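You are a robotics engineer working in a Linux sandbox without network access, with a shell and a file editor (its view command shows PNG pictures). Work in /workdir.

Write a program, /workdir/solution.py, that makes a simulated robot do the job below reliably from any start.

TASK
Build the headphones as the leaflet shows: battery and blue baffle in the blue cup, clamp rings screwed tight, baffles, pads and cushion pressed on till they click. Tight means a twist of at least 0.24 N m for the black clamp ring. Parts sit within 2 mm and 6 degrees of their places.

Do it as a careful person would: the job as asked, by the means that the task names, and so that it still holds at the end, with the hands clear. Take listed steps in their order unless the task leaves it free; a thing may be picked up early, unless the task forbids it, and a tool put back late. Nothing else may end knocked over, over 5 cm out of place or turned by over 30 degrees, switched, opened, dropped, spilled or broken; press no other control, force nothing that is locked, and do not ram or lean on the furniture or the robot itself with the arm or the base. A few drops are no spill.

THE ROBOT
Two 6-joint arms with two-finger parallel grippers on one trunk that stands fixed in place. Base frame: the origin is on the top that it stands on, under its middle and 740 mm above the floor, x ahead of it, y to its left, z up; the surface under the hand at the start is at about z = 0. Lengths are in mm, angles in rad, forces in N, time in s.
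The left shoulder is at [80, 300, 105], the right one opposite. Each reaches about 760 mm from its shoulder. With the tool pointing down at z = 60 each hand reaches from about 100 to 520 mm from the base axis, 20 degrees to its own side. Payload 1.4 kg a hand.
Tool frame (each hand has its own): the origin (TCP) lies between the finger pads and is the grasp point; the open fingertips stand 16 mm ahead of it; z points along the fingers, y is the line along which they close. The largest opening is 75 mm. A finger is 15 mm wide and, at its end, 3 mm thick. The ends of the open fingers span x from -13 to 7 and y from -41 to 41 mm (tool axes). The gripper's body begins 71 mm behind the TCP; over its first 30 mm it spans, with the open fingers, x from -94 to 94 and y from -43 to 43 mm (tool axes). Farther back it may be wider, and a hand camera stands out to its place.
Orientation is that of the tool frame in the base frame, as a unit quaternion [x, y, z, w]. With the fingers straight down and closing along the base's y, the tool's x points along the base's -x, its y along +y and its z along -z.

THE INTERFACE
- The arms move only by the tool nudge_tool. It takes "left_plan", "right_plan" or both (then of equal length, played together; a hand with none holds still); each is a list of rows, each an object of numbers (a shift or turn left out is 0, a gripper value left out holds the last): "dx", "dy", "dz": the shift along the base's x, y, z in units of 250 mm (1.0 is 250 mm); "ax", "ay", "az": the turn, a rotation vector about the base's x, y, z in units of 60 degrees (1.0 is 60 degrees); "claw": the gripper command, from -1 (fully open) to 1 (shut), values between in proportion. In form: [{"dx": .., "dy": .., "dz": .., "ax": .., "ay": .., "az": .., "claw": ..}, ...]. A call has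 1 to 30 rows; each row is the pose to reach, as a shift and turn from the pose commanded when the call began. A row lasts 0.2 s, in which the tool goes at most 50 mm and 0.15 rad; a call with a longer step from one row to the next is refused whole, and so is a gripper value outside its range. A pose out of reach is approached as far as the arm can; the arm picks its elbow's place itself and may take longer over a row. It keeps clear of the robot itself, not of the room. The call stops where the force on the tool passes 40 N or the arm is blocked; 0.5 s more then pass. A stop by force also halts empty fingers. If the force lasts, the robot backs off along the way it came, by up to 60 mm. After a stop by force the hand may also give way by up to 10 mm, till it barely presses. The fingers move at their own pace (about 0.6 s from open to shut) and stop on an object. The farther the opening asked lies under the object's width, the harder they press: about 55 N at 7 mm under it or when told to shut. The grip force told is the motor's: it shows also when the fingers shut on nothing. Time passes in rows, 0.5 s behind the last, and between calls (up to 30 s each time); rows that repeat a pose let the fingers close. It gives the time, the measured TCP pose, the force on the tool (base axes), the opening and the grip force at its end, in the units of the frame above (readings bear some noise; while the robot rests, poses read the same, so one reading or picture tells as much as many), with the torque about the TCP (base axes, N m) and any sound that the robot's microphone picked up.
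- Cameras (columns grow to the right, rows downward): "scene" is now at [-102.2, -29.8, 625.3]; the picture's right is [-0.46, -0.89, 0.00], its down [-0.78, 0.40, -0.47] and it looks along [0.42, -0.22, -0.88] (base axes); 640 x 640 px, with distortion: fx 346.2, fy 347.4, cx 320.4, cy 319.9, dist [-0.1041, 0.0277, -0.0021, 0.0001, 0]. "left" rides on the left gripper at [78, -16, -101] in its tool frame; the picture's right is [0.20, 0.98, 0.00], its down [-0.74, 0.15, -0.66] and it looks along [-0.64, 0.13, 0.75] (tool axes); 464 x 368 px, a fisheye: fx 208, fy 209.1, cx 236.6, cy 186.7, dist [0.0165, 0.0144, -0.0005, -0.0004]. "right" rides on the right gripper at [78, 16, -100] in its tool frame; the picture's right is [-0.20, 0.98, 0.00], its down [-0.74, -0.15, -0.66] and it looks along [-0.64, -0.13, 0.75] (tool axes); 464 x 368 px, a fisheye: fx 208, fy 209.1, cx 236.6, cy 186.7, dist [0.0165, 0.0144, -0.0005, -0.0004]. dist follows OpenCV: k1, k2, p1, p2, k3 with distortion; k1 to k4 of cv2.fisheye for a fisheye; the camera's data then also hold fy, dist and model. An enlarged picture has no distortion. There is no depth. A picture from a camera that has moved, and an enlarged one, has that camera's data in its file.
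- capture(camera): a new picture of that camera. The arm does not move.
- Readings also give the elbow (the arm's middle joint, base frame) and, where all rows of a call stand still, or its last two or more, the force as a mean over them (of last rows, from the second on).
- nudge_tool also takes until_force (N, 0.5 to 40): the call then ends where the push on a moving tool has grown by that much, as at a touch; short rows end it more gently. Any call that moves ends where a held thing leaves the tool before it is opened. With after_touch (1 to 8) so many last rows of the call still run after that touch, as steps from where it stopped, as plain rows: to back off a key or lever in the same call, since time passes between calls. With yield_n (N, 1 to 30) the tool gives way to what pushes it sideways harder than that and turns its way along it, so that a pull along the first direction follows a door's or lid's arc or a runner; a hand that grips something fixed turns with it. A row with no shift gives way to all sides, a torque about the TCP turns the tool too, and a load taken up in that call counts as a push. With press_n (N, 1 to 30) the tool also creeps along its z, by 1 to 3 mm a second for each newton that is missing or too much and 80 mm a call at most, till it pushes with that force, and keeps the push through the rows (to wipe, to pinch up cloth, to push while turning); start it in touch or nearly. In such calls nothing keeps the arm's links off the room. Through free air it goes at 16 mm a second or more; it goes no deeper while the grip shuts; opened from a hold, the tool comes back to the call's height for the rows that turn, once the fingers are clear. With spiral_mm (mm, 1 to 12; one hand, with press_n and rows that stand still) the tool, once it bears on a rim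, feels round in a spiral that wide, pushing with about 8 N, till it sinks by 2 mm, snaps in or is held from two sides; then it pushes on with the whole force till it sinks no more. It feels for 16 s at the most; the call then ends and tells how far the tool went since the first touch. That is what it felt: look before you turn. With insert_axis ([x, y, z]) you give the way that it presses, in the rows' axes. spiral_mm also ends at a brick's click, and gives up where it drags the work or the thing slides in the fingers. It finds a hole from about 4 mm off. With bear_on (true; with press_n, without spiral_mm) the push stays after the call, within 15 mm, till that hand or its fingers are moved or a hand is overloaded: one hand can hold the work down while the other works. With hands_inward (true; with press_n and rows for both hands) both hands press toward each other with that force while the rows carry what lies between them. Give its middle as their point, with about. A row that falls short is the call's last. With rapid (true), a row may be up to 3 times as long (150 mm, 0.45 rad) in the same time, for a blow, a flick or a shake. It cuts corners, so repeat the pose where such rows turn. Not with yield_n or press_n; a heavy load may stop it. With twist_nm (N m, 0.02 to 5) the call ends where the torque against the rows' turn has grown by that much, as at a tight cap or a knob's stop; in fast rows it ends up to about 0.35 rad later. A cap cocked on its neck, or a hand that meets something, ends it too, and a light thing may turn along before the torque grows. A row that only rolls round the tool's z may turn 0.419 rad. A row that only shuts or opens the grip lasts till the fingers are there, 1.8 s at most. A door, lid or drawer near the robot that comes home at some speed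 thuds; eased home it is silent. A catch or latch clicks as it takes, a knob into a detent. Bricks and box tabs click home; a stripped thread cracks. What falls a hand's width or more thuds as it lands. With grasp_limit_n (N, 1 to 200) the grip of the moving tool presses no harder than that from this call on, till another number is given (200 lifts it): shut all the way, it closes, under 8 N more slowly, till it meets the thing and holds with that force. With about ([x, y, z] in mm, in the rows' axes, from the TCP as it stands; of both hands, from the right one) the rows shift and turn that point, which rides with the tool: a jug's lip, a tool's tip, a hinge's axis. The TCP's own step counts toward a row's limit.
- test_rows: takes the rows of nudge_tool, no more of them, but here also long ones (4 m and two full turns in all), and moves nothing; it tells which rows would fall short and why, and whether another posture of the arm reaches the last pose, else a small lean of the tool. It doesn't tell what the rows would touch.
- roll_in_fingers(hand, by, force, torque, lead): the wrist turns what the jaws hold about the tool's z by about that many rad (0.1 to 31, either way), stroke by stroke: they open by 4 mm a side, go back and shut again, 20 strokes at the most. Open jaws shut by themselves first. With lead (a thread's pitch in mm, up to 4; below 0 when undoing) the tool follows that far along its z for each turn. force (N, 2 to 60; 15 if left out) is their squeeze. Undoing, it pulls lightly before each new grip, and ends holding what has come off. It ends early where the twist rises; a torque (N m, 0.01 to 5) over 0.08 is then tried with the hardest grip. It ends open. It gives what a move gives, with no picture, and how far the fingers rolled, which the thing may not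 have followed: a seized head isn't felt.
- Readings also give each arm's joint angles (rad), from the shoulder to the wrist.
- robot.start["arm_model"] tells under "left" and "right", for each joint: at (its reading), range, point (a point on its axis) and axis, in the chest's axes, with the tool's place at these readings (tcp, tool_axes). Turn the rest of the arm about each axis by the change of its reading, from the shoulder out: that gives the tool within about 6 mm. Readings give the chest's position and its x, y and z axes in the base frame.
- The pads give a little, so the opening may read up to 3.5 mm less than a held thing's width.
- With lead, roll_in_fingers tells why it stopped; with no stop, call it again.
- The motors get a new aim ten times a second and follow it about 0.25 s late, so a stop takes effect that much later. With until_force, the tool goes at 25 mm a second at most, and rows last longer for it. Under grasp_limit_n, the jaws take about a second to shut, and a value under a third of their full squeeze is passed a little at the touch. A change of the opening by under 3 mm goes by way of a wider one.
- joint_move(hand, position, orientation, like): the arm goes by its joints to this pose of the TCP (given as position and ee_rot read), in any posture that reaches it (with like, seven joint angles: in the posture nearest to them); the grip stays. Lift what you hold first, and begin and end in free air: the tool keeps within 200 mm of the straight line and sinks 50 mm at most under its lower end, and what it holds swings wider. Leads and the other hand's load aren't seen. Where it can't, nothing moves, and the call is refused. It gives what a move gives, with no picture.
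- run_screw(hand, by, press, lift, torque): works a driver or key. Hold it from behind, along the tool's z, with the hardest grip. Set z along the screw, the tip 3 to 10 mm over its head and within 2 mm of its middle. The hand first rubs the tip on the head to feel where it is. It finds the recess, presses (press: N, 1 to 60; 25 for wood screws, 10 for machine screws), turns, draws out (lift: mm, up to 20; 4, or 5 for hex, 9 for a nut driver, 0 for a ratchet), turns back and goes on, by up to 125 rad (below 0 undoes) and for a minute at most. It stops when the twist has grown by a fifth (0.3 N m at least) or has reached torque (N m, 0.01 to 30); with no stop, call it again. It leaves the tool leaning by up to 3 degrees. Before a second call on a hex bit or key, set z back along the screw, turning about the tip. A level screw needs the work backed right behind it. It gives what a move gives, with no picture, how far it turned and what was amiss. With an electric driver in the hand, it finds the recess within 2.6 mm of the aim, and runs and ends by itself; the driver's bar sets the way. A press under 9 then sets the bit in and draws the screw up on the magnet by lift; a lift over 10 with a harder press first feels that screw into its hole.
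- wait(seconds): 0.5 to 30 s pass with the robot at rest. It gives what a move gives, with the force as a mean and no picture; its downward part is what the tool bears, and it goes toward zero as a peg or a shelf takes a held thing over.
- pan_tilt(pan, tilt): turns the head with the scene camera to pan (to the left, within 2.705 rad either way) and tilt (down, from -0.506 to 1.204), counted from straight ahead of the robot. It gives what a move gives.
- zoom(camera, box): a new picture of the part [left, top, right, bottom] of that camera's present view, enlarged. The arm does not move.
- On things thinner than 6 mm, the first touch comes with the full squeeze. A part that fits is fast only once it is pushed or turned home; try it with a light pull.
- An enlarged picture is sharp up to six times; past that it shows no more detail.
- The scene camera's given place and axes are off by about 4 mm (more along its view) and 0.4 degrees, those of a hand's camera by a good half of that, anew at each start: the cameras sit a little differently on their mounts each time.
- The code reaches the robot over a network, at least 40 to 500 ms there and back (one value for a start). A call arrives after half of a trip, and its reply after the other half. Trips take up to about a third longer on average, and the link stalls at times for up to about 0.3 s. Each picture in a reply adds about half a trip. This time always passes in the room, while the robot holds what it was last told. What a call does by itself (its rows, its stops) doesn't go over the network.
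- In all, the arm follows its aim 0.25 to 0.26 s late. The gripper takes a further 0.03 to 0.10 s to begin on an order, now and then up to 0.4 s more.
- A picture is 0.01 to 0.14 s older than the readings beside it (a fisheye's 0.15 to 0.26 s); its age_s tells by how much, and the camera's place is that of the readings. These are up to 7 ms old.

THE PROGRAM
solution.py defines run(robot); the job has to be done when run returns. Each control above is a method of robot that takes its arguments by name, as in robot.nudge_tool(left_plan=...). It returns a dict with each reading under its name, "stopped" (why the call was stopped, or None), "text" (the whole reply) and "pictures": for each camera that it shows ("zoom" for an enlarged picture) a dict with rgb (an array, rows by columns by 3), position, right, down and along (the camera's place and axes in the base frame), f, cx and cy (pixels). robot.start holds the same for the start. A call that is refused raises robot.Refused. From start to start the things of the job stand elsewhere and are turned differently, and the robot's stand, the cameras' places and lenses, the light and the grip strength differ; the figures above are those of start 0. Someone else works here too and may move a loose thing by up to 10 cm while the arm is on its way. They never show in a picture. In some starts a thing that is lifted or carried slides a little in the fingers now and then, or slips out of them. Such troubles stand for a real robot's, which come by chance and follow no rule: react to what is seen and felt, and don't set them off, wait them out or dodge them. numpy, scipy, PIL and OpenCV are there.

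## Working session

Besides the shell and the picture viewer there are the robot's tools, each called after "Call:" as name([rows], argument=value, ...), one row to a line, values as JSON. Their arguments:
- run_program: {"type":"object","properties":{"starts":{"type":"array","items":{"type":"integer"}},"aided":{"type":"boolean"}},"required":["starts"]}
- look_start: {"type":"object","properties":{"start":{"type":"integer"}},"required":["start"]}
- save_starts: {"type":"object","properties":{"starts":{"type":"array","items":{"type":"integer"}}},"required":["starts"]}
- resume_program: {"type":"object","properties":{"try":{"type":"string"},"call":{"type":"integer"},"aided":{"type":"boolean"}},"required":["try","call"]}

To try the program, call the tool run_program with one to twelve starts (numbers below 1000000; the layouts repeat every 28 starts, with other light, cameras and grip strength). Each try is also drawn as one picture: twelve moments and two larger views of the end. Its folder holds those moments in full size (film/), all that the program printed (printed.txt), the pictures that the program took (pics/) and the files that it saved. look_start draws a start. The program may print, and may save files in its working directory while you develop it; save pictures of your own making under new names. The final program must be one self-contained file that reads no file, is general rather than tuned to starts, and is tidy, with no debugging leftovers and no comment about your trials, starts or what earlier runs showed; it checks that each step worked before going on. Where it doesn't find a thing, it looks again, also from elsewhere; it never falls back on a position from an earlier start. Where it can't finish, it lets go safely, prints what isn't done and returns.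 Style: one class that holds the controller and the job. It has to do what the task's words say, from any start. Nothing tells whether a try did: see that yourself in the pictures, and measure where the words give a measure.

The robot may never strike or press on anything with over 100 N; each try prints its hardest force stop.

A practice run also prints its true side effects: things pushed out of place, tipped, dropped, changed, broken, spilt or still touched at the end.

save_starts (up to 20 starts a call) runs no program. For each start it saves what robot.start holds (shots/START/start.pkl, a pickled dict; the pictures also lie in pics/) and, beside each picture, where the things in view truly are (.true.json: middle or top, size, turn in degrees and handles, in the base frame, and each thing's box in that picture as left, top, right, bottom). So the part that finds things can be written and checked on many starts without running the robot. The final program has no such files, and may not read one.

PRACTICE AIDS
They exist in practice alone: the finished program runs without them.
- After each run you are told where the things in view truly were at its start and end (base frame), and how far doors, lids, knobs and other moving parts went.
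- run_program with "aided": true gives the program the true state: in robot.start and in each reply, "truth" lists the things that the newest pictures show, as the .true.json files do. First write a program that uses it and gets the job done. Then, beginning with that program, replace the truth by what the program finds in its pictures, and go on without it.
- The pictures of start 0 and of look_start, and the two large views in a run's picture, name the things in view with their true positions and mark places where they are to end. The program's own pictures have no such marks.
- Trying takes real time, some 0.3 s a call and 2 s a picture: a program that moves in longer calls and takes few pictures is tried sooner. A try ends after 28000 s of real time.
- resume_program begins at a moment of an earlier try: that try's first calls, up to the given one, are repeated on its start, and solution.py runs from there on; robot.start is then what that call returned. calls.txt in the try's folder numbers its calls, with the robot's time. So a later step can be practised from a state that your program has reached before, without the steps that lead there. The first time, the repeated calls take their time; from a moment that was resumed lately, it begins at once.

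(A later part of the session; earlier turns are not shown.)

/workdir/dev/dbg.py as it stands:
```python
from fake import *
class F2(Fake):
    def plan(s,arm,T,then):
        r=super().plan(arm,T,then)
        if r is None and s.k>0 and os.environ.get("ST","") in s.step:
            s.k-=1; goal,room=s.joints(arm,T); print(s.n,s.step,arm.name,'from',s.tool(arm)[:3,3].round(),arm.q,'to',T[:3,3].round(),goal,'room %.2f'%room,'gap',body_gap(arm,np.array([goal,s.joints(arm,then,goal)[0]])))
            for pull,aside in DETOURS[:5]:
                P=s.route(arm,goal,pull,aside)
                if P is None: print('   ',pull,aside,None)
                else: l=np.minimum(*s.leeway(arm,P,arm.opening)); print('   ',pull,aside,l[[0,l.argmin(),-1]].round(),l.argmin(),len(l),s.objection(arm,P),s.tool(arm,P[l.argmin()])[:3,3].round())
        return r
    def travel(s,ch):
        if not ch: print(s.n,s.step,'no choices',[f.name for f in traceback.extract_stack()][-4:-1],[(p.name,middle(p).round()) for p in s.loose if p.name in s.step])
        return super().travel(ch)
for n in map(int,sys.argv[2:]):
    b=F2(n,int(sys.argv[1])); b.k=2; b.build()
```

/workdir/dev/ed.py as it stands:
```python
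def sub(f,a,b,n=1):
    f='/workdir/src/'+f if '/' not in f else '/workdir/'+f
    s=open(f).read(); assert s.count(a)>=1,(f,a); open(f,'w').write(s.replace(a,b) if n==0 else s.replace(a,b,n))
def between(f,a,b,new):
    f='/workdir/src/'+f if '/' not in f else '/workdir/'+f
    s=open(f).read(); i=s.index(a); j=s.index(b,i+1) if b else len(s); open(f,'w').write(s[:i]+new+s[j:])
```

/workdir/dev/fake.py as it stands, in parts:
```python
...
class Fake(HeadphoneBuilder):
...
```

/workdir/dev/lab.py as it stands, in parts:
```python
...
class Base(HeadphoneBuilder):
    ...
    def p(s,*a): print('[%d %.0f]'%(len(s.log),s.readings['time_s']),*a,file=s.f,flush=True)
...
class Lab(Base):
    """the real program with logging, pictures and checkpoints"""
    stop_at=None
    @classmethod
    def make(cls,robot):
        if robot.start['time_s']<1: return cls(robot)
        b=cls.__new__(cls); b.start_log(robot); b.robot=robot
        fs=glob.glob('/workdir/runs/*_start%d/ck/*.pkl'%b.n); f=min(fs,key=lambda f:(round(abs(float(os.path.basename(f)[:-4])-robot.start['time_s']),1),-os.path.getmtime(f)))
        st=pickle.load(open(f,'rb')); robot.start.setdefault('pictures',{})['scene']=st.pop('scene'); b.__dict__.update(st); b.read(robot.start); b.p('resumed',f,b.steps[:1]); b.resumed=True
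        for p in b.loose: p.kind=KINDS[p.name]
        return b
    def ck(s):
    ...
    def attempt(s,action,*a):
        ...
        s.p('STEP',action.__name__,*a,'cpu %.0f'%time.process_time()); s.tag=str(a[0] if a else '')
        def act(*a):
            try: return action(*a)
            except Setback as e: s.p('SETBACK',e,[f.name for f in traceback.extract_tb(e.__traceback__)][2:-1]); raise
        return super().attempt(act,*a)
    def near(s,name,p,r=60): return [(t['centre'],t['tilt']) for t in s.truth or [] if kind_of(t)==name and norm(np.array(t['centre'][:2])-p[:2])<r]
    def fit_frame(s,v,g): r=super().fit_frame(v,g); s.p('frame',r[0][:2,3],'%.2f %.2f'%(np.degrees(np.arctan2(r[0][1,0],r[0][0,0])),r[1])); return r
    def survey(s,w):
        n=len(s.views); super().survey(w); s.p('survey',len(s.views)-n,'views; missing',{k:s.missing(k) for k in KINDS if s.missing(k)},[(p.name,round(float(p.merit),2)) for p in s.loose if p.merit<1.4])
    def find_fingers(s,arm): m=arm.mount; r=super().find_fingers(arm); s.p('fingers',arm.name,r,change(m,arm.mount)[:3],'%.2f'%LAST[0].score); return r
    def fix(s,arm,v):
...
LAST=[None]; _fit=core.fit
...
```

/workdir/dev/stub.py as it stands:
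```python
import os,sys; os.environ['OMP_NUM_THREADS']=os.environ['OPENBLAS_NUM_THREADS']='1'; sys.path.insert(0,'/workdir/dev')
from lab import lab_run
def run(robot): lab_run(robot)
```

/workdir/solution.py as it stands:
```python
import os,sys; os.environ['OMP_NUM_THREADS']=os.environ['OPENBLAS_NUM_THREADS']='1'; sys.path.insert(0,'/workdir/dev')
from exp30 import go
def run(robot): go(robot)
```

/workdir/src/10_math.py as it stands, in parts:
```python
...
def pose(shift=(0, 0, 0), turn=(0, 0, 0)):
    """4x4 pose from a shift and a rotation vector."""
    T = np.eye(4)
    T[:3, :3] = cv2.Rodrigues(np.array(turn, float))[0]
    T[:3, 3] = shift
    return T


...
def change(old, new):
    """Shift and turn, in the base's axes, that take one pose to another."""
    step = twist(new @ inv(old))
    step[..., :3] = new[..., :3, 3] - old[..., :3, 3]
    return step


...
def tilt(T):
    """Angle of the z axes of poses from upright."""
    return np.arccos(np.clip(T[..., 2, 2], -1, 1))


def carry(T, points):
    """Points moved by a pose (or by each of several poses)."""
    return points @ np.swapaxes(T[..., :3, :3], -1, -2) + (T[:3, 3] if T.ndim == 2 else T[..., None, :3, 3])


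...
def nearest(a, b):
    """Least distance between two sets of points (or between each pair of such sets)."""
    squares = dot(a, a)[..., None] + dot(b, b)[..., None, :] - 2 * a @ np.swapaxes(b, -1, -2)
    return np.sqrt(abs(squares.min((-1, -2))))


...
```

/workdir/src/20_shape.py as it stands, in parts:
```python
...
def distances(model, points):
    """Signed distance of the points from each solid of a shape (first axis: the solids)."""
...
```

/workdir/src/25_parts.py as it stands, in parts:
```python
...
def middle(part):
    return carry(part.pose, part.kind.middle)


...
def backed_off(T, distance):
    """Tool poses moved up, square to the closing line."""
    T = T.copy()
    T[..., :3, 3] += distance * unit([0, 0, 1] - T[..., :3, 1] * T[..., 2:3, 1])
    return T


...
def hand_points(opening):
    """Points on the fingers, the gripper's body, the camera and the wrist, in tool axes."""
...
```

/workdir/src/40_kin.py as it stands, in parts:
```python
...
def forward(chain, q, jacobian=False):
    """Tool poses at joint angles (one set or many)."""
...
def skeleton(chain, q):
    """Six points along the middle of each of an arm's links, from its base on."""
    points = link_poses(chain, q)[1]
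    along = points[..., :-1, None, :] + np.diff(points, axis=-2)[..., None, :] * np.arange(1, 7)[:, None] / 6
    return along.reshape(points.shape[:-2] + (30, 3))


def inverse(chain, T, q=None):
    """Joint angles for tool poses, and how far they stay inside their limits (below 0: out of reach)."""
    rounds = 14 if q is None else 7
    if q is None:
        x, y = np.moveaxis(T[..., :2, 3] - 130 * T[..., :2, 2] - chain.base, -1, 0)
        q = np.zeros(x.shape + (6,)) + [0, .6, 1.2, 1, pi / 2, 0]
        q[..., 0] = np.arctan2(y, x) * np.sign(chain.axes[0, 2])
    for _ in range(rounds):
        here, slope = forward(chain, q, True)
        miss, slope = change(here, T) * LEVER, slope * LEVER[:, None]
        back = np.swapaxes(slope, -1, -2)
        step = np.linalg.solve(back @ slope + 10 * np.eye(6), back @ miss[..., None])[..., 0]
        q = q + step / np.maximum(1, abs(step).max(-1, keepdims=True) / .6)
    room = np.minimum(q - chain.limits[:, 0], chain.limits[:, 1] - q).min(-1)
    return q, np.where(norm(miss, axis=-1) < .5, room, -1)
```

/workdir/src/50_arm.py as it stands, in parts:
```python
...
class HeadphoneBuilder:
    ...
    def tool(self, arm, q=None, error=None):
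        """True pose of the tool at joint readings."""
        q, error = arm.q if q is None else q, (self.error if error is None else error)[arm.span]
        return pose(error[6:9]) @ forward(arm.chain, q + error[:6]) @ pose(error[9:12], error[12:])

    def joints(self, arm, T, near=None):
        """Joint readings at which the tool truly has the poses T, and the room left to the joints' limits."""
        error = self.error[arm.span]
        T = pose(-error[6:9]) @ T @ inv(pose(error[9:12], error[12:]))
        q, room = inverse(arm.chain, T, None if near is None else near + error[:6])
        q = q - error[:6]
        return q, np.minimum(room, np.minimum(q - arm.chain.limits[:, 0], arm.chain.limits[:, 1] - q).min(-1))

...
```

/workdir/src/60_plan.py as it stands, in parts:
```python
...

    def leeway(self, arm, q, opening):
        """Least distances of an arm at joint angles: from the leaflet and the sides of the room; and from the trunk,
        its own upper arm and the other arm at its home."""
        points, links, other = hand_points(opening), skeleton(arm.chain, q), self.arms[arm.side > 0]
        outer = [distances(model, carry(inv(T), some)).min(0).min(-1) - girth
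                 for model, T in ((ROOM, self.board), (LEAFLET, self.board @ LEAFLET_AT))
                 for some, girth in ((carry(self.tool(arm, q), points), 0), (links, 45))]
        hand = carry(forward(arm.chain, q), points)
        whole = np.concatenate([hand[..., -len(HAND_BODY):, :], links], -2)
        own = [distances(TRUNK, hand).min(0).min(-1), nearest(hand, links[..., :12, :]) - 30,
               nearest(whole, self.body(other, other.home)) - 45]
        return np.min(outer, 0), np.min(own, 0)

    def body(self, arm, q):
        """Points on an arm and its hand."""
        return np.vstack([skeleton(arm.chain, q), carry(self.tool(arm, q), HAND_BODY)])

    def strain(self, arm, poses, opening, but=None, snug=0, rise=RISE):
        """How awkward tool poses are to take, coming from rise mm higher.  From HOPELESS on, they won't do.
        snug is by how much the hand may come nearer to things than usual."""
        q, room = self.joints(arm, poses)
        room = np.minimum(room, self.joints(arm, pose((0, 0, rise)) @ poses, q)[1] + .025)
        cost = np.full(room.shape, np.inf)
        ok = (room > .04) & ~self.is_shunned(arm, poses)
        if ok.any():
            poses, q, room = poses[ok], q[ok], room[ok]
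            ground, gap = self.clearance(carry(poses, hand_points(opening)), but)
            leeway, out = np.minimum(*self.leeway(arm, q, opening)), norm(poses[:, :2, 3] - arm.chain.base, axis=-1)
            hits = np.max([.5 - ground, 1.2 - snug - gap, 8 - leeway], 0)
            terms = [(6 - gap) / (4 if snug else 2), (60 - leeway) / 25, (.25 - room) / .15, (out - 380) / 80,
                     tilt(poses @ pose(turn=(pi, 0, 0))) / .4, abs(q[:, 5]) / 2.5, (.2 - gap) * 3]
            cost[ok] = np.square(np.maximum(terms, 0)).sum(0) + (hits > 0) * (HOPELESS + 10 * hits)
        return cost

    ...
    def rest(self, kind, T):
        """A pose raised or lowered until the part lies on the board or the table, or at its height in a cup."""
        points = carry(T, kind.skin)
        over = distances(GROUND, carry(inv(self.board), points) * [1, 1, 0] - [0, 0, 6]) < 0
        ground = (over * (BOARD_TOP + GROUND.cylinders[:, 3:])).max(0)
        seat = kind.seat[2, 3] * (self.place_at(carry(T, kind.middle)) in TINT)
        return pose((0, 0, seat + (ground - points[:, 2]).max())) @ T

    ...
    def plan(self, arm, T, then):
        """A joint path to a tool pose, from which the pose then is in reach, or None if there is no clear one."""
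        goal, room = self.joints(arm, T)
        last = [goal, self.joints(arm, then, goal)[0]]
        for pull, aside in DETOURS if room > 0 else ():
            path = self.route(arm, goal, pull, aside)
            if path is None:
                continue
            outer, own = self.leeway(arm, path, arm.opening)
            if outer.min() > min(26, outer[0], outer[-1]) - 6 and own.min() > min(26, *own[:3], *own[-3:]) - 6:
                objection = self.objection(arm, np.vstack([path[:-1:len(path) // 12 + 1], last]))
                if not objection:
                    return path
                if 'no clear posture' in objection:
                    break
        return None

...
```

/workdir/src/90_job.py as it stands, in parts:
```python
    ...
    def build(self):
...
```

```bash
cd /workdir; sed -i 's/l\[\[0,l.argmin(),-1\]\].round(),/l[:8].round(),l[[l.argmin(),-1]].round(),/' dev/dbg.py; (ST=cushion python3 -u dev/dbg.py 0 5 2>&1 | head -6 | cut -c1-260) & cat > /tmp/t.py <<'E'
from fake import *
b=Fake(7,1); a=b.arms[1]; a.q=np.array([-0.36,1.14,0.62,1.34,1.,1.65]); goal=np.array([0.26,0.34,1.85,1.19,1.02,1.14])
Q=np.linspace(a.q,goal,12); L=b.tool(a,Q); print(L[:,:3,3].round().T)
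for z in (49,70,90):
    L[:,2,3]=z; q,r=b.joints(a,L,Q); print(z,r.round(2), norm(change(b.tool(a,q),L)*LEVER,axis=1).round(1)); print(q[:3])
print(a.chain.limits.T)
E
PYTHONPATH=$PYTHONPATH:dev python3 /tmp/t.py; wait
```

```text
[[ 585.  574.  560.  541.  519.  494.  466.  435.  402.  367.  330.  292.]
 [-376. -340. -306. -273. -241. -213. -186. -163. -144. -127. -115. -106.]
 [  45.   52.   58.   63.   68.   72.   75.   77.   79.   79.   79.   78.]]
49 [0.18 0.22 0.26 0.29 0.32 0.34 0.37 0.39 0.41 0.43 0.44 0.45] [0. 0. 0. 0. 0. 0. 0. 0. 0. 0. 0. 0.]
[[-0.36  1.14  0.6   1.36  1.    1.65]
 [-0.3   1.07  0.74  1.32  1.    1.6 ]
 [-0.25  1.    0.87  1.28  1.    1.56]]
70 [0.05 0.13 0.17 0.21 0.24 0.27 0.29 0.32 0.34 0.35 0.36 0.37] [0. 0. 0. 0. 0. 0. 0. 0. 0. 0. 0. 0.]
[[-0.36  1.19  0.43  1.49  1.    1.65]
 [-0.3   1.08  0.64  1.41  1.    1.6 ]
 [-0.25  1.    0.79  1.36  1.    1.56]]
90 [-1.    0.01  0.08  0.13  0.17  0.2   0.22  0.25  0.26  0.28  0.29  0.3 ] [6.2 0.  0.  0.  0.  0.  0.  0.  0.  0.  0.  0. ]
[[-0.36  1.12  0.48  1.49  1.    1.66]
 [-0.3   1.12  0.48  1.53  1.    1.6 ]
 [-0.25  1.01  0.69  1.45  1.    1.56]]
[[-2.58 -1.54  0.03 -1.54  0.03 -2.06]
 [ 3.02  2.06  3.05  1.54  3.11  2.06]]
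5 cushion band right from [260. -14.  63.] [ 1.1  -0.24  2.62 -0.1   1.61 -1.36] to [ 289. -270.  126.] [ 0.13  0.01  1.81  1.32  1.57 -0.  ] room 0.22 gap [60.83 60.83]
    0 0 [ -7. -17. -15. -14. -12. -10.  -7.  -4.] [-17.  41.] 1 31  [260. -14.  99.]
    0 70 [ -7. -17. -13.  -8.  -3.   2.   7.  13.] [-17.  41.] 1 36  [260. -14.  99.]
    0 -70 [ -7. -17. -19. -20. -22. -23. -24. -24.] [-24.  41.] 6 36  [282. -63. 102.]
    80 0 [ -7. -17. -20. -23. -26. -30. -33. -36.] [-44.  41.] 12 37  [ 260. -131.  107.]
    -80 0 [ -7. -17. -12.  -6.  -0.   6.  13.  20.] [-17.  41.] 1 37  [260. -14.  99.]
```

```bash
cd /workdir; export PYTHONPATH=$PYTHONPATH:dev; python3 - <<'E'
from ed import *
between('60_plan.py','    def leeway','    def body','''    def leeway(self, arm, q, opening):
        """How much room an arm has at joint angles: its hand to the leaflet and the sides of the room; and the least
        of the other gaps: of its links to those, and to the trunk, to itself and to the other arm at its home."""
        points, links, other = hand_points(opening), skeleton(arm.chain, q), self.arms[arm.side > 0]
        of_hand, of_links = (np.min([distances(model, carry(inv(T), some)).min(0).min(-1) for model, T in
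                                     ((ROOM, self.board), (LEAFLET, self.board @ LEAFLET_AT))], 0)
                             for some in (carry(self.tool(arm, q), points), links))
        hand = carry(forward(arm.chain, q), points)
        whole = np.concatenate([hand[..., -len(HAND_BODY):, :], links], -2)
        gaps = [of_links - 45, distances(TRUNK, hand).min(0).min(-1), nearest(hand, links[..., :12, :]) - 30,
                nearest(whole, self.body(other, other.home)) - 45]
        return np.array([of_hand, np.min(gaps, 0)])

''')
sub('60_plan.py',"""        room = np.minimum(room, self.joints(arm, pose((0, 0, rise)) @ poses, q)[1] + .025)
""","""        raised, room_above = self.joints(arm, pose((0, 0, rise)) @ poses, q)
        room = np.minimum(room, room_above + .025)
""")
sub('60_plan.py',"""            leeway, out = np.minimum(*self.leeway(arm, q, opening)), norm(poses[:, :2, 3] - arm.chain.base, axis=-1)
""","""            leeway = self.leeway(arm, np.array([q, raised[ok]]), opening).min((0, 1))
            out = norm(poses[:, :2, 3] - arm.chain.base, axis=-1)
""")
sub('60_plan.py',"""            outer, own = self.leeway(arm, path, arm.opening)
            if outer.min() > min(26, outer[0], outer[-1]) - 6 and own.min() > min(26, *own[:3], *own[-3:]) - 6:
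""","""            hand, rest = self.leeway(arm, path, arm.opening)
            if hand.min() > min(26, hand[0], hand[-1]) - 6 and rest.min() > min(26, *rest[:3], *rest[-3:]) - 6:
""")
sub('40_kin.py',"""    room = np.minimum(q - chain.limits[:, 0], chain.limits[:, 1] - q).min(-1)
    return q, np.where(norm(miss, axis=-1) < .5, room, -1)""","""    room, short = np.minimum(q - chain.limits[:, 0], chain.limits[:, 1] - q).min(-1), norm(miss, axis=-1)
    return q, np.minimum(room, np.where(short < .5, 1, -.03 - short / 80))""")
sub('dev/dbg.py',"np.minimum(*s.leeway(arm,P,arm.opening))","s.leeway(arm,P,arm.opening).min(0)")
E
time (dev/fk 0 5 17 & dev/fk 1 7; wait)
```

```text
7 OK [358. -35.] 44s rows 1818 asks 56 | driver red r c10 p-0.6 t0
5 OK [308. 215.] 46s rows 2051 asks 54 | cushion band: approach/travel/park lim 0.22 body 61 lee -17 jump 0.09
17 OK [ 308. -285.] 58s rows 1961 asks 52 | 
real	0m58.657s
user	1m43.267s
sys	0m1.082s
```

```bash
cd /workdir; cat > /tmp/t.py <<'E'
from fake import *
class F3(Fake):
    def command(s,arm,Q,**k):
        Q=np.array(Q)
        if 'cushion' in s.step:
            l=s.leeway(arm,Q,arm.opening); print([f.name for f in traceback.extract_stack()][-5:-2],arm.name,s.tool(arm,Q[-1])[:3,3].round(),Q[-1].round(2),l[:,-1].round(),l.min(1).round(),skeleton(arm.chain,Q[-1])[11].round())
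        return super().command(arm,Q,**k)
b=F3(5,0); b.steps=b.steps[-1:]; b.loose=[p for p in b.loose if p.name=='cushion']; print(middle(b.loose[0]),np.degrees(tilt(b.loose[0].pose)))
for a in b.arms: a.calibrated=True
b.build()
E
PYTHONPATH=$PYTHONPATH:dev python3 /tmp/t.py | cut -c1-200
```

```text
[492.   -94.    20.76] 90.0
['approach', 'approach', 'travel'] right [491. -93.  77.] [0.43 0.91 0.68 1.44 1.73 0.94] [53. 42.] [52. 41.] [ 268. -204.  267.]
['pick', 'pick', 'glide'] right [491. -93.  59.] [0.43 0.89 0.79 1.34 1.73 0.94] [47. 42.] [47. 42.] [ 264. -206.  272.]
['pick', 'pick', 'glide'] right [491. -93.  37.] [0.43 0.88 0.9  1.25 1.73 0.94] [39. 42.] [39. 42.] [ 263. -207.  274.]
['pick', 'pick', 'glide'] right [491. -93.  59.] [0.43 0.89 0.79 1.34 1.73 0.94] [46. 42.] [41. 42.] [ 264. -206.  272.]
['set_down', 'bring', 'travel'] right [272.  -2.  49.] [ 1.08 -0.12  2.59 -0.19  1.59 -1.38] [196.  30.] [45. 21.] [  54. -310.  367.]
['assemble', 'set_down', 'glide'] right [280.   6.  38.] [ 1.07 -0.04  2.58 -0.26  1.58 -1.39] [186.  43.] [186.  33.] [  65. -291.  369.]
['assemble', 'set_down', 'let_go'] right [280.   6.  38.] [ 1.07 -0.04  2.58 -0.26  1.58 -1.39] [186.  43.] [186.  43.] [  65. -291.  369.]
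['set_down', 'let_go', 'glide'] right [260. -14.  63.] [ 1.1  -0.24  2.62 -0.1   1.61 -1.36] [194.   3.] [190.   3.] [  41. -337.  362.]
['approach', 'travel', 'park'] right [ 289. -270.  126.] [ 0.13  0.01  1.81  1.32  1.57 -0.  ] [52. 41.] [ 52. -17.] [  82. -297.  369.]
['approach', 'approach', 'travel'] left [319.  45.  68.] [ 0.51  0.71  1.27  1.4   0.87 -0.36] [63. 55.] [37. 42.] [227. 206. 306.]
['pick', 'pick', 'glide'] left [313.  40.  59.] [ 0.53  0.7   1.32  1.34  0.87 -0.33] [64. 56.] [64. 56.] [224. 204. 307.]
['pick', 'pick', 'glide'] left [300.  27.  38.] [ 0.57  0.69  1.41  1.22  0.86 -0.28] [67. 60.] [65. 57.] [219. 198. 308.]
['pick', 'pick', 'glide'] left [300.  27.  60.] [ 0.57  0.67  1.36  1.3   0.86 -0.28] [77. 70.] [70. 63.] [215. 200. 312.]
['insert', 'bring', 'travel'] left [420. 214.  79.] [ 0.35  0.44  1.48  1.23  1.57 -1.22] [62. 88.] [62. 75.] [184. 256. 344.]
['assemble', 'insert', 'glide'] left [420. 214.  73.] [ 0.35  0.44  1.5   1.21  1.57 -1.22] [60. 85.] [60. 85.] [184. 255. 344.]
['assemble', 'insert', 'glide'] left [418. 214.  76.] [ 0.35  0.43  1.5   1.22  1.57 -1.22] [63. 88.] [61. 86.] [182. 256. 345.]
['assemble', 'insert', 'glide'] left [418. 214.  69.] [ 0.35  0.43  1.52  1.19  1.57 -1.22] [59. 85.] [59. 85.] [183. 256. 345.]
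['assemble', 'insert', 'glide'] left [421. 214.  68.] [ 0.34  0.45  1.5   1.19  1.57 -1.23] [56. 81.] [56. 81.] [186. 255. 343.]
['act', 'assemble', 'insert'] left [420. 214.  59.] [ 0.35  0.45  1.54  1.16  1.57 -1.22] [53. 79.] [53. 79.] [186. 255. 343.]
['assemble', 'insert', 'glide'] left [420. 214.  45.] [ 0.35  0.46  1.58  1.1   1.57 -1.22] [47. 72.] [47. 72.] [188. 254. 342.]
['assemble', 'insert', 'press'] left [420. 214.  45.] [ 0.35  0.46  1.58  1.1   1.57 -1.22] [47. 72.] [47. 72.] [188. 254. 342.]
['act', 'assemble', 'let_go'] left [420. 214.  45.] [ 0.35  0.46  1.58  1.1   1.57 -1.22] [47. 72.] [47. 72.] [188. 254. 342.]
['assemble', 'let_go', 'glide'] left [420. 214.  83.] [ 0.35  0.43  1.46  1.25  1.57 -1.22] [64. 89.] [50. 76.] [183. 256. 345.]
The headphones are built.
```

```bash
cd /workdir; export PYTHONPATH=$PYTHONPATH:dev; python3 - <<'E'
from ed import *
sub('60_plan.py',"self.joints(arm, pose((0, 0, rise)) @ poses, q)","self.joints(arm, backed_off(poses, rise), q)")
E
time dev/fk 0 5 17 2 3 21 11; cp dev/stub.py solution.py
```

```text
2 OK [358.  65.] 31s rows 1988 asks 58 | 
3 OK [ 358. -135.] 15s rows 1974 asks 54 | 
5 OK [308. 215.] 40s rows 2072 asks 54 | 
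11 OK [ 358. -235.] 35s rows 1945 asks 55 | felt blue r c16 p-0.8 t25 STOP | cushion band r c21 p0.0 t90 STOP
17 OK [ 308. -285.] 42s rows 1959 asks 52 | 
21 OK [ 358. -135.] 42s rows 2166 asks 59 | module red SETBACK no way for the arm to get there ['approach', 'approach'] | module red r c14 p-0.4 t0 STOP CANT
real	1m48.858s
user	3m22.698s
sys	0m2.060s
```

```bash
cd /workdir; export PYTHONPATH=$PYTHONPATH:dev; python3 - <<'E'
from ed import *
sub('dev/lab.py',"""        def act(*a):
            try: return action(*a)
            except Setback as e: s.p('SETBACK',e,[f.name for f in traceback.extract_tb(e.__traceback__)][2:-1]); raise
""","""        n=[0]
        def act(*a):
            try: return action(*a)
            except Setback as e:
                s.p('SETBACK',e,[f.name for f in traceback.extract_tb(e.__traceback__)][2:-1]); n[0]+=1
                if n[0]>=s.patience: raise KeyError('patience')
                raise
""")
sub('dev/lab.py',"    stop_at=None\n","    stop_at=None; patience=5\n")
sub('dev/lab.py',"change(m,arm.mount)[:3],'%.2f'%LAST[0].score)","change(m,arm.mount)[:3],'%.2f'%arm.fingers)")
E
cp -r src old/src_031; cat solution.py
```

```text
import os,sys; os.environ['OMP_NUM_THREADS']=os.environ['OPENBLAS_NUM_THREADS']='1'; sys.path.insert(0,'/workdir/dev')
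from lab import lab_run
def run(robot): lab_run(robot)
```

Call:
run_program(starts=[86,89,98,87,91,105,95,101,96,100,108,110], aided=true)

```text
start 86: the program ran to its end; ended at 1702 s after 817 calls; force stops 0; side effects: none; picture: runs/031_start86/film.png
truly, at the start (base frame, mm): pouch battery middle [228.0, 215.0, 17.0], turned -86.0 degrees; radio module middle [376.0, -297.0, 17.0], turned 75.0 degrees; felt disc middle [159.0, 228.0, 4.0], turned 141.0 degrees; gold driver middle [321.0, 276.0, 20.0], turned -94.0 degrees; steel grille middle [308.0, 353.0, 19.0], turned -90.0 degrees; felt disc middle [59.0, -142.0, 4.0], turned -51.0 degrees; gold driver middle [454.0, -211.0, 20.0], turned -102.0 degrees; steel grille middle [308.0, -223.0, 19.0], turned -90.0 degrees; blue baffle middle [171.0, 39.0, 14.0], turned -140.0 degrees; black clamp ring middle [429.0, 387.0, 20.0], turned -70.0 degrees; brown ear pad middle [424.0, 269.0, 27.0], turned 31.0 degrees; red baffle middle [234.0, -137.0, 18.0], turned -11.0 degrees; black clamp ring middle [537.0, -204.0, 14.0], turned -144.0 degrees; brown ear pad middle [481.0, -348.0, 23.0], turned -147.0 degrees; headband cushion middle [332.0, -354.0, 20.0], turned -128.0 degrees; headphone frame middle [358.0, 65.0, 28.0], turned -90.0 degrees
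truly, at the end (base frame, mm): brown ear pad middle [292.0, -1.0, 53.0], turned -112.0 degrees; headband cushion middle [407.0, -124.0, 27.0], turned 139.0 degrees; grey work board middle [350.0, 65.0, 16.0], turned -90.0 degrees; headphone frame middle [359.0, 67.0, 28.0], turned -88.0 degrees; headphone leaflet middle [633.0, 60.0, 133.0], turned -90.0 degrees

start 89: the program ran to its end; ended at 1637 s after 859 calls; force stops 0; side effects: hp cushion is still touched; picture: runs/031_start89/film.png
truly, at the start (base frame, mm): radio module middle [257.0, -15.0, 17.0], turned 45.0 degrees; felt disc middle [29.0, 566.0, 4.0], turned 98.0 degrees; gold driver middle [129.0, 210.0, 13.0], turned 119.0 degrees; steel grille middle [258.0, 503.0, 19.0], turned -90.0 degrees; felt disc middle [276.0, -182.0, 16.0], turned -21.0 degrees; gold driver middle [369.0, -124.0, 20.0], turned -27.0 degrees; steel grille middle [258.0, -73.0, 19.0], turned -90.0 degrees; blue baffle middle [268.0, 403.0, 18.0], turned -90.0 degrees; black clamp ring middle [208.0, 608.0, 20.0], turned -124.0 degrees; brown ear pad middle [384.0, 405.0, 27.0], turned -90.0 degrees; red baffle middle [-11.0, 142.0, 6.0], turned 109.0 degrees; black clamp ring middle [498.0, -159.0, 8.0], turned -29.0 degrees; brown ear pad middle [384.0, 25.0, 27.0], turned -90.0 degrees; headband cushion middle [492.0, -94.0, 17.0], turned 149.0 degrees; grey work board middle [300.0, 215.0, 16.0], turned -90.0 degrees; headphone frame middle [308.0, 215.0, 28.0], turned -90.0 degrees
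truly, at the end (base frame, mm): gold driver middle [242.0, 148.0, 43.0], turned -39.0 degrees; steel grille middle [242.0, 149.0, 49.0], turned 161.0 degrees; red baffle middle [241.0, 148.0, 40.0], turned 97.0 degrees; black clamp ring middle [241.0, 148.0, 47.0], turned -41.0 degrees; brown ear pad middle [241.0, 148.0, 53.0], turned -15.0 degrees; headband cushion middle [301.0, 6.0, 47.0], turned 1.0 degrees; headphone frame middle [309.0, 216.0, 28.0], turned -88.0 degrees; grey work board middle [300.0, 215.0, 16.0], turned -90.0 degrees; headphone leaflet middle [583.0, 245.0, 133.0], turned -91.0 degrees

start 98: the program ran to its end; ended at 1299 s after 780 calls; force stops 0; side effects: none; picture: runs/031_start98/film.png
truly, at the start (base frame, mm): pouch battery middle [228.0, 215.0, 17.0], turned -86.0 degrees; radio module middle [188.0, -102.0, 16.0], turned -36.0 degrees; gold driver middle [412.0, 457.0, 20.0], turned -13.0 degrees; steel grille middle [308.0, 353.0, 19.0], turned -90.0 degrees; felt disc middle [210.0, -337.0, 15.0], turned 13.0 degrees; gold driver middle [152.0, 56.0, 8.0], turned 76.0 degrees; steel grille middle [308.0, -223.0, 19.0], turned -90.0 degrees; blue baffle middle [95.0, 161.0, 6.0], turned -179.0 degrees; black clamp ring middle [450.0, 369.0, 20.0], turned -21.0 degrees; brown ear pad middle [407.0, 263.0, 27.0], turned 17.0 degrees; red baffle middle [318.0, -123.0, 18.0], turned -90.0 degrees; black clamp ring middle [320.0, -287.0, 20.0], turned 175.0 degrees; brown ear pad middle [571.0, -273.0, 15.0], turned -39.0 degrees; headband cushion middle [375.0, -352.0, 21.0], turned 124.0 degrees; headphone frame middle [358.0, 65.0, 28.0], turned -90.0 degrees; grey work board middle [350.0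, 65.0, 16.0], turned -90.0 degrees
truly, at the end (base frame, mm): gold driver middle [288.0, 130.0, 43.0], turned 8.0 degrees; steel grille middle [288.0, 130.0, 49.0], turned -130.0 degrees; steel grille middle [291.0, -3.0, 49.0], turned -107.0 degrees; blue baffle middle [289.0, 130.0, 40.0], turned 146.0 degrees; black clamp ring middle [289.0, 130.0, 47.0], turned 137.0 degrees; brown ear pad middle [289.0, 130.0, 53.0], turned -11.0 degrees; red baffle middle [291.0, -2.0, 40.0], turned -141.0 degrees; black clamp ring middle [291.0, -2.0, 47.0], turned 103.0 degrees; brown ear pad middle [291.0, -2.0, 53.0], turned 24.0 degrees; headband cushion middle [464.0, 67.0, 28.0], turned -89.0 degrees; headphone frame middle [360.0, 65.0, 28.0], turned -89.0 degrees; grey work board middle [350.0, 65.0, 16.0], turned -90.0 degrees
The headphones are built.

start 87: the program ran to its end; ended at 230 s after 158 calls; force stops 0; side effects: none; picture: runs/031_start87/film.png
truly, at the start (base frame, mm): pouch battery middle [228.0, 15.0, 17.0], turned -86.0 degrees; radio module middle [134.0, -433.0, 5.0], turned -144.0 degrees; felt disc middle [130.0, 10.0, 4.0], turned -33.0 degrees; gold driver middle [267.0, 260.0, 20.0], turned 119.0 degrees; steel grille middle [308.0, 153.0, 19.0], turned -90.0 degrees; felt disc middle [151.0, -280.0, 4.0], turned -17.0 degrees; gold driver middle [415.0, -437.0, 20.0], turned 141.0 degrees; steel grille middle [308.0, -423.0, 19.0], turned -90.0 degrees; blue baffle middle [318.0, 53.0, 18.0], turned -90.0 degrees; black clamp ring middle [471.0, 190.0, 20.0], turned 77.0 degrees; brown ear pad middle [434.0, 55.0, 27.0], turned -90.0 degrees; red baffle middle [299.0, -329.0, 18.0], turned 162.0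 degrees; black clamp ring middle [517.0, -503.0, 17.0], turned 119.0 degrees; brown ear pad middle [434.0, -325.0, 27.0], turned -90.0 degrees; headband cushion middle [382.0, -540.0, 27.0], turned -90.0 degrees; headphone frame middle [358.0, -135.0, 28.0], turned -90.0 degrees
truly, at the end (base frame, mm): pouch battery middle [288.0, -69.0, 20.0], turned -90.0 degrees; radio module middle [288.0, -201.0, 20.0], turned 90.0 degrees; felt disc middle [151.0, -280.0, 4.0], turned -17.0 degrees; gold driver middle [415.0, -437.0, 20.0], turned 141.0 degrees; steel grille middle [308.0, -423.0, 19.0], turned -90.0 degrees; red baffle middle [299.0, -329.0, 18.0], turned 162.0 degrees; black clamp ring middle [517.0, -503.0, 17.0], turned 119.0 degrees; brown ear pad middle [434.0, -325.0, 27.0], turned -90.0 degrees; headband cushion middle [382.0, -540.0, 27.0], turned -90.0 degrees; headphone frame middle [358.0, -135.0, 28.0], turned -90.0 degrees; grey work board middle [350.0, -135.0, 16.0], turned -90.0 degrees
Gave up, as joint_move was refused: it found no way there; nothing moved.  Not done: felt (red), felt (blue), blue baffle (blue), red baffle (red), driver (red), driver (blue), grille (blue), grille (red), ring (red), screw (red), ring (blue), screw (blue), pad (blue), pad (red), cushion (band)
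The hands are not drawn back, as joint_move was refused: it found no way there; nothing moved.

start 91: the program ran to its end; ended at 1296 s after 830 calls; force stops 0; side effects: none; picture: runs/031_start91/film.png
truly, at the start (base frame, mm): pouch battery middle [228.0, 115.0, 17.0], turned -86.0 degrees; radio module middle [334.0, -421.0, 17.0], turned -72.0 degrees; felt disc middle [123.0, 166.0, 4.0], turned -49.0 degrees; gold driver middle [249.0, 362.0, 20.0], turned 69.0 degrees; steel grille middle [308.0, 253.0, 19.0], turned -90.0 degrees; felt disc middle [188.0, -417.0, 15.0], turned 141.0 degrees; gold driver middle [554.0, -371.0, 8.0], turned 65.0 degrees; steel grille middle [308.0, -323.0, 19.0], turned -90.0 degrees; blue baffle middle [318.0, 153.0, 18.0], turned -90.0 degrees; black clamp ring middle [182.0, 19.0, 17.0], turned 37.0 degrees; brown ear pad middle [486.0, 266.0, 27.0], turned 174.0 degrees; red baffle middle [318.0, -223.0, 18.0], turned -90.0 degrees; black clamp ring middle [179.0, -202.0, 16.0], turned 146.0 degrees; brown ear pad middle [434.0, -225.0, 27.0], turned -90.0 degrees; headband cushion middle [450.0, -430.0, 28.0], turned 57.0 degrees; headphone frame middle [358.0, -35.0, 28.0], turned -90.0 degrees
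truly, at the end (base frame, mm): gold driver middle [287.0, 32.0, 43.0], turned -54.0 degrees; steel grille middle [287.0, 32.0, 49.0], turned -124.0 degrees; gold driver middle [289.0, -100.0, 43.0], turned 57.0 degrees; steel grille middle [288.0, -101.0, 49.0], turned -146.0 degrees; blue baffle middle [287.0, 32.0, 40.0], turned -120.0 degrees; black clamp ring middle [287.0, 32.0, 47.0], turned -8.0 degrees; brown ear pad middle [287.0, 32.0, 53.0], turned 103.0 degrees; red baffle middle [289.0, -100.0, 40.0], turned -150.0 degrees; black clamp ring middle [289.0, -100.0, 47.0], turned 67.0 degrees; brown ear pad middle [289.0, -100.0, 53.0], turned -87.0 degrees; headband cushion middle [462.0, -32.0, 28.0], turned -89.0 degrees; headphone frame middle [358.0, -33.0, 28.0], turned -89.0 degrees; grey work board middle [350.0, -35.0, 16.0], turned -90.0 degrees
The headphones are built.

start 105: the program ran to its end; ended at 1299 s after 797 calls; force stops 0; side effects: none; picture: runs/031_start105/film.png
truly, at the start (base frame, mm): pouch battery middle [228.0, 15.0, 17.0], turned -86.0 degrees; radio module middle [136.0, -364.0, 5.0], turned -129.0 degrees; felt disc middle [200.0, -49.0, 16.0], turned -65.0 degrees; gold driver middle [174.0, 66.0, 10.0], turned 75.0 degrees; steel grille middle [308.0, 153.0, 19.0], turned -90.0 degrees; felt disc middle [243.0, -485.0, 16.0], turned 119.0 degrees; gold driver middle [173.0, -518.0, 10.0], turned -67.0 degrees; steel grille middle [308.0, -423.0, 19.0], turned -90.0 degrees; blue baffle middle [90.0, -165.0, 6.0], turned 91.0 degrees; black clamp ring middle [199.0, 240.0, 20.0], turned -78.0 degrees; brown ear pad middle [408.0, 210.0, 27.0], turned 157.0 degrees; red baffle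 middle [318.0, -323.0, 18.0], turned -90.0 degrees; black clamp ring middle [560.0, -454.0, 8.0], turned -169.0 degrees; brown ear pad middle [438.0, -385.0, 27.0], turned 145.0 degrees; headband cushion middle [329.0, -554.0, 20.0], turned 96.0 degrees; headphone frame middle [358.0, -135.0, 28.0], turned -90.0 degrees
truly, at the end (base frame, mm): gold driver middle [287.0, -70.0, 43.0], turned 30.0 degrees; steel grille middle [287.0, -71.0, 49.0], turned -61.0 degrees; gold driver middle [290.0, -202.0, 43.0], turned -5.0 degrees; steel grille middle [290.0, -202.0, 49.0], turned -74.0 degrees; blue baffle middle [287.0, -70.0, 40.0], turned 7.0 degrees; black clamp ring middle [287.0, -70.0, 47.0], turned -135.0 degrees; brown ear pad middle [287.0, -70.0, 53.0], turned 20.0 degrees; red baffle middle [290.0, -202.0, 40.0], turned -99.0 degrees; black clamp ring middle [290.0, -202.0, 47.0], turned -14.0 degrees; brown ear pad middle [290.0, -202.0, 53.0], turned -156.0 degrees; headband cushion middle [463.0, -132.0, 28.0], turned -88.0 degrees; headphone frame middle [359.0, -134.0, 28.0], turned -89.0 degrees; grey work board middle [350.0, -135.0, 16.0], turned -90.0 degrees
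The headphones are built.

start 95: the program ran to its end; ended at 1466 s after 790 calls; force stops 0; side effects: none; picture: runs/031_start95/film.png
truly, at the start (base frame, mm): pouch battery middle [228.0, -85.0, 17.0], turned -86.0 degrees; radio module middle [422.0, -529.0, 17.0], turned -116.0 degrees; felt disc middle [181.0, -322.0, 12.0], turned -71.0 degrees; gold driver middle [132.0, -171.0, 8.0], turned -10.0 degrees; steel grille middle [308.0, 53.0, 19.0], turned -90.0 degrees; felt disc middle [232.0, -461.0, 16.0], turned -90.0 degrees; gold driver middle [228.0, -607.0, 20.0], turned 5.0 degrees; steel grille middle [308.0, -523.0, 19.0], turned -90.0 degrees; blue baffle middle [264.0, 160.0, 18.0], turned -9.0 degrees; black clamp ring middle [182.0, 48.0, 17.0], turned -93.0 degrees; brown ear pad middle [457.0, -31.0, 27.0], turned 5.0 degrees; red baffle middle [345.0, -429.0, 18.0], turned -154.0 degrees; black clamp ring middle [149.0, -532.0, 8.0], turned 41.0 degrees; brown ear pad middle [365.0, -648.0, 24.0], turned -1.0 degrees; headband cushion middle [540.0, -599.0, 17.0], turned 9.0 degrees; headphone frame middle [358.0, -235.0, 28.0], turned -90.0 degrees
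truly, at the end (base frame, mm): felt disc middle [288.0, -169.0, 28.0], turned -92.0 degrees; gold driver middle [287.0, -170.0, 43.0], turned -34.0 degrees; felt disc middle [289.0, -301.0, 28.0], turned -31.0 degrees; steel grille middle [288.0, -302.0, 49.0], turned -88.0 degrees; blue baffle middle [288.0, -170.0, 40.0], turned 63.0 degrees; black clamp ring middle [288.0, -170.0, 47.0], turned -51.0 degrees; brown ear pad middle [288.0, -170.0, 53.0], turned 91.0 degrees; black clamp ring middle [289.0, -302.0, 47.0], turned 49.0 degrees; brown ear pad middle [289.0, -302.0, 53.0], turned 14.0 degrees; headband cushion middle [462.0, -235.0, 28.0], turned -89.0 degrees; headphone frame middle [358.0, -235.0, 28.0], turned -89.0 degrees; grey work board middle [350.0, -235.0, 16.0], turned -90.0 degrees
The headphones are built.

start 101: the program ran to its end; ended at 1580 s after 798 calls; force stops 0; side effects: none; picture: runs/031_start101/film.png
truly, at the start (base frame, mm): pouch battery middle [178.0, -135.0, 17.0], turned -86.0 degrees; felt disc middle [420.0, 15.0, 16.0], turned -25.0 degrees; gold driver middle [369.0, 84.0, 20.0], turned -179.0 degrees; steel grille middle [258.0, 3.0, 19.0], turned -90.0 degrees; felt disc middle [146.0, -662.0, 16.0], turned -123.0 degrees; gold driver middle [108.0, -459.0, 8.0], turned 2.0 degrees; steel grille middle [258.0, -573.0, 19.0], turned -90.0 degrees; blue baffle middle [271.0, -83.0, 18.0], turned 71.0 degrees; black clamp ring middle [239.0, 102.0, 20.0], turned 46.0 degrees; brown ear pad middle [387.0, -78.0, 27.0], turned 92.0 degrees; red baffle middle [48.0, -566.0, 6.0], turned 15.0 degrees; black clamp ring middle [356.0, -449.0, 20.0], turned 19.0 degrees; brown ear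 pad middle [282.0, -698.0, 24.0], turned -57.0 degrees; headband cushion middle [480.0, -553.0, 20.0], turned 13.0 degrees; grey work board middle [300.0, -285.0, 16.0], turned -90.0 degrees; headphone frame middle [308.0, -285.0, 28.0], turned -90.0 degrees
truly, at the end (base frame, mm): pouch battery middle [236.0, -221.0, 20.0], turned -89.0 degrees; radio module middle [237.0, -353.0, 20.0], turned 91.0 degrees; felt disc middle [235.0, -353.0, 28.0], turned -122.0 degrees; gold driver middle [238.0, -353.0, 43.0], turned 12.0 degrees; steel grille middle [237.0, -352.0, 49.0], turned -124.0 degrees; blue baffle middle [237.0, -221.0, 40.0], turned 59.0 degrees; brown ear pad middle [237.0, -221.0, 53.0], turned 43.0 degrees; red baffle middle [237.0, -353.0, 40.0], turned 14.0 degrees; black clamp ring middle [237.0, -353.0, 47.0], turned -10.0 degrees; brown ear pad middle [237.0, -353.0, 53.0], turned 73.0 degrees; headband cushion middle [411.0, -286.0, 28.0], turned -90.0 degrees; headphone frame middle [307.0, -286.0, 28.0], turned -90.0 degrees; grey work board middle [300.0, -285.0, 16.0], turned -90.0 degrees
The headphones are built.

start 96: the program ran to its end; ended at 1374 s after 715 calls; force stops 0; side effects: none; picture: runs/031_start96/film.png
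truly, at the start (base frame, mm): pouch battery middle [228.0, 215.0, 17.0], turned -86.0 degrees; radio module middle [406.0, -126.0, 17.0], turned 91.0 degrees; felt disc middle [191.0, 68.0, 16.0], turned 160.0 degrees; gold driver middle [173.0, 179.0, 10.0], turned -79.0 degrees; steel grille middle [308.0, 353.0, 19.0], turned -90.0 degrees; felt disc middle [235.0, -341.0, 13.0], turned -72.0 degrees; gold driver middle [484.0, -194.0, 20.0], turned -121.0 degrees; steel grille middle [308.0, -223.0, 19.0], turned -90.0 degrees; blue baffle middle [273.0, 470.0, 16.0], turned -53.0 degrees; black clamp ring middle [439.0, 402.0, 20.0], turned 85.0 degrees; brown ear pad middle [434.0, 255.0, 27.0], turned -90.0 degrees; red baffle middle [388.0, -328.0, 18.0], turned 74.0 degrees; black clamp ring middle [318.0, -103.0, 20.0], turned -86.0 degrees; brown ear pad middle [135.0, -133.0, 15.0], turned -60.0 degrees; headband cushion middle [553.0, -212.0, 16.0], turned 98.0 degrees; headphone frame middle [358.0, 65.0, 28.0], turned -90.0 degrees
truly, at the end (base frame, mm): black clamp ring middle [289.0, 131.0, 47.0], turned -51.0 degrees; brown ear pad middle [289.0, 131.0, 53.0], turned -91.0 degrees; black clamp ring middle [290.0, -1.0, 47.0], turned -48.0 degrees; brown ear pad middle [290.0, -1.0, 53.0], turned -166.0 degrees; headband cushion middle [463.0, 67.0, 28.0], turned -90.0 degrees; headphone frame middle [359.0, 66.0, 28.0], turned -90.0 degrees; grey work board middle [350.0, 65.0, 16.0], turned -90.0 degrees
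The headphones are built.

start 100: the program ran to its end; ended at 1358 s after 721 calls; force stops 0; side effects: hp cushion is still touched; picture: runs/031_start100/film.png
truly, at the start (base frame, mm): pouch battery middle [228.0, 315.0, 17.0], turned -86.0 degrees; radio module middle [292.0, -232.0, 17.0], turned 46.0 degrees; felt disc middle [251.0, 560.0, 16.0], turned 90.0 degrees; steel grille middle [308.0, 453.0, 19.0], turned -90.0 degrees; felt disc middle [215.0, -207.0, 16.0], turned 74.0 degrees; gold driver middle [243.0, -32.0, 20.0], turned -127.0 degrees; steel grille middle [308.0, -123.0, 19.0], turned -90.0 degrees; blue baffle middle [147.0, 172.0, 6.0], turned 180.0 degrees; black clamp ring middle [498.0, 456.0, 20.0], turned -149.0 degrees; brown ear pad middle [368.0, 344.0, 27.0], turned 10.0 degrees; red baffle middle [138.0, -74.0, 6.0], turned -18.0 degrees; black clamp ring middle [357.0, -253.0, 15.0], turned -174.0 degrees; brown ear pad middle [434.0, -25.0, 27.0], turned -90.0 degrees; headband cushion middle [539.0, -225.0, 15.0], turned 93.0 degrees; headphone frame middle [358.0, 165.0, 28.0], turned -90.0 degrees; grey work board middle [350.0, 165.0, 16.0], turned -90.0 degrees
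truly, at the end (base frame, mm): gold driver middle [286.0, 229.0, 43.0], turned 81.0 degrees; steel grille middle [286.0, 229.0, 49.0], turned 174.0 degrees; gold driver middle [286.0, 97.0, 43.0], turned 113.0 degrees; steel grille middle [286.0, 97.0, 49.0], turned -134.0 degrees; blue baffle middle [286.0, 229.0, 40.0], turned 135.0 degrees; black clamp ring middle [286.0, 229.0, 47.0], turned 91.0 degrees; brown ear pad middle [286.0, 229.0, 53.0], turned 10.0 degrees; red baffle middle [287.0, 97.0, 40.0], turned 4.0 degrees; black clamp ring middle [287.0, 97.0, 47.0], turned 165.0 degrees; brown ear pad middle [287.0, 97.0, 53.0], turned -11.0 degrees; headband cushion middle [529.0, -224.0, 23.0], turned 86.0 degrees; headphone leaflet middle [625.0, 165.0, 133.0], turned -90.0 degrees; grey work board middle [350.0, 165.0, 16.0], turned -90.0 degrees; headphone frame middle [356.0, 163.0, 28.0], turned -90.0 degrees

start 108: the program ran to its end; ended at 712 s after 386 calls; force stops 0; side effects: none; picture: runs/031_start108/film.png
truly, at the start (base frame, mm): pouch battery middle [228.0, 215.0, 17.0], turned -86.0 degrees; radio module middle [308.0, -106.0, 17.0], turned -53.0 degrees; gold driver middle [278.0, 419.0, 20.0], turned -66.0 degrees; steel grille middle [308.0, 353.0, 19.0], turned -90.0 degrees; felt disc middle [6.0, -148.0, 4.0], turned 17.0 degrees; gold driver middle [540.0, -197.0, 8.0], turned 30.0 degrees; steel grille middle [308.0, -223.0, 19.0], turned -90.0 degrees; blue baffle middle [130.0, 177.0, 6.0], turned 164.0 degrees; black clamp ring middle [454.0, 398.0, 20.0], turned -41.0 degrees; brown ear pad middle [434.0, 255.0, 27.0], turned -90.0 degrees; red baffle middle [176.0, 52.0, 14.0], turned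 178.0 degrees; black clamp ring middle [140.0, -121.0, 8.0], turned 69.0 degrees; brown ear pad middle [367.0, -346.0, 25.0], turned 143.0 degrees; headband cushion middle [226.0, -322.0, 28.0], turned -66.0 degrees; headphone frame middle [358.0, 65.0, 28.0], turned -90.0 degrees; grey work board middle [350.0, 65.0, 16.0], turned -90.0 degrees
truly, at the end (base frame, mm): pouch battery middle [287.0, 131.0, 20.0], turned -89.0 degrees; radio module middle [288.0, 0.0, 20.0], turned -91.0 degrees; felt disc middle [141.0, 348.0, 4.0], turned -94.0 degrees; gold driver middle [278.0, 419.0, 20.0], turned -66.0 degrees; steel grille middle [308.0, 353.0, 19.0], turned -90.0 degrees; gold driver middle [540.0, -197.0, 8.0], turned 30.0 degrees; steel grille middle [308.0, -223.0, 19.0], turned -90.0 degrees; blue baffle middle [130.0, 177.0, 6.0], turned 164.0 degrees; black clamp ring middle [454.0, 398.0, 20.0], turned -41.0 degrees; brown ear pad middle [434.0, 255.0, 27.0], turned -90.0 degrees; red baffle middle [176.0, 52.0, 14.0], turned 178.0 degrees; black clamp ring middle [140.0, -121.0, 8.0], turned 69.0 degrees; brown ear pad middle [367.0, -346.0, 25.0], turned 143.0 degrees; headband cushion middle [226.0, -322.0, 28.0], turned -66.0 degrees; headphone frame middle [357.0, 66.0, 28.0], turned -90.0 degrees; grey work board middle [350.0, 65.0, 16.0], turned -90.0 degrees

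start 110: the program ran to its end; ended at 1519 s after 786 calls; force stops 0; side effects: none; picture: runs/031_start110/film.png
truly, at the start (base frame, mm): pouch battery middle [228.0, 315.0, 17.0], turned -86.0 degrees; radio module middle [234.0, -56.0, 17.0], turned -123.0 degrees; felt disc middle [284.0, 538.0, 16.0], turned 35.0 degrees; gold driver middle [136.0, 442.0, 8.0], turned 49.0 degrees; steel grille middle [308.0, 453.0, 19.0], turned -90.0 degrees; felt disc middle [61.0, -116.0, 4.0], turned -57.0 degrees; gold driver middle [354.0, -228.0, 20.0], turned -65.0 degrees; steel grille middle [308.0, -123.0, 19.0], turned -90.0 degrees; blue baffle middle [308.0, 333.0, 18.0], turned 90.0 degrees; black clamp ring middle [180.0, 542.0, 16.0], turned -36.0 degrees; brown ear pad middle [435.0, 461.0, 27.0], turned 99.0 degrees; red baffle middle [242.0, -227.0, 18.0], turned -138.0 degrees; black clamp ring middle [165.0, -49.0, 14.0], turned 169.0 degrees; brown ear pad middle [137.0, 47.0, 15.0], turned -7.0 degrees; headband cushion middle [514.0, -245.0, 17.0], turned -128.0 degrees; headphone frame middle [358.0, 165.0, 28.0], turned -90.0 degrees
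truly, at the end (base frame, mm): gold driver middle [289.0, 98.0, 43.0], turned -110.0 degrees; steel grille middle [289.0, 98.0, 49.0], turned -62.0 degrees; red baffle middle [289.0, 98.0, 40.0], turned -76.0 degrees; black clamp ring middle [289.0, 98.0, 47.0], turned 71.0 degrees; brown ear pad middle [289.0, 98.0, 53.0], turned 11.0 degrees; headband cushion middle [395.0, -136.0, 28.0], turned 162.0 degrees; headphone frame middle [358.0, 165.0, 28.0], turned -89.0 degrees; grey work board middle [350.0, 165.0, 16.0], turned -90.0 degrees; headphone leaflet middle [625.0, 165.0, 133.0], turned -90.0 degrees
```

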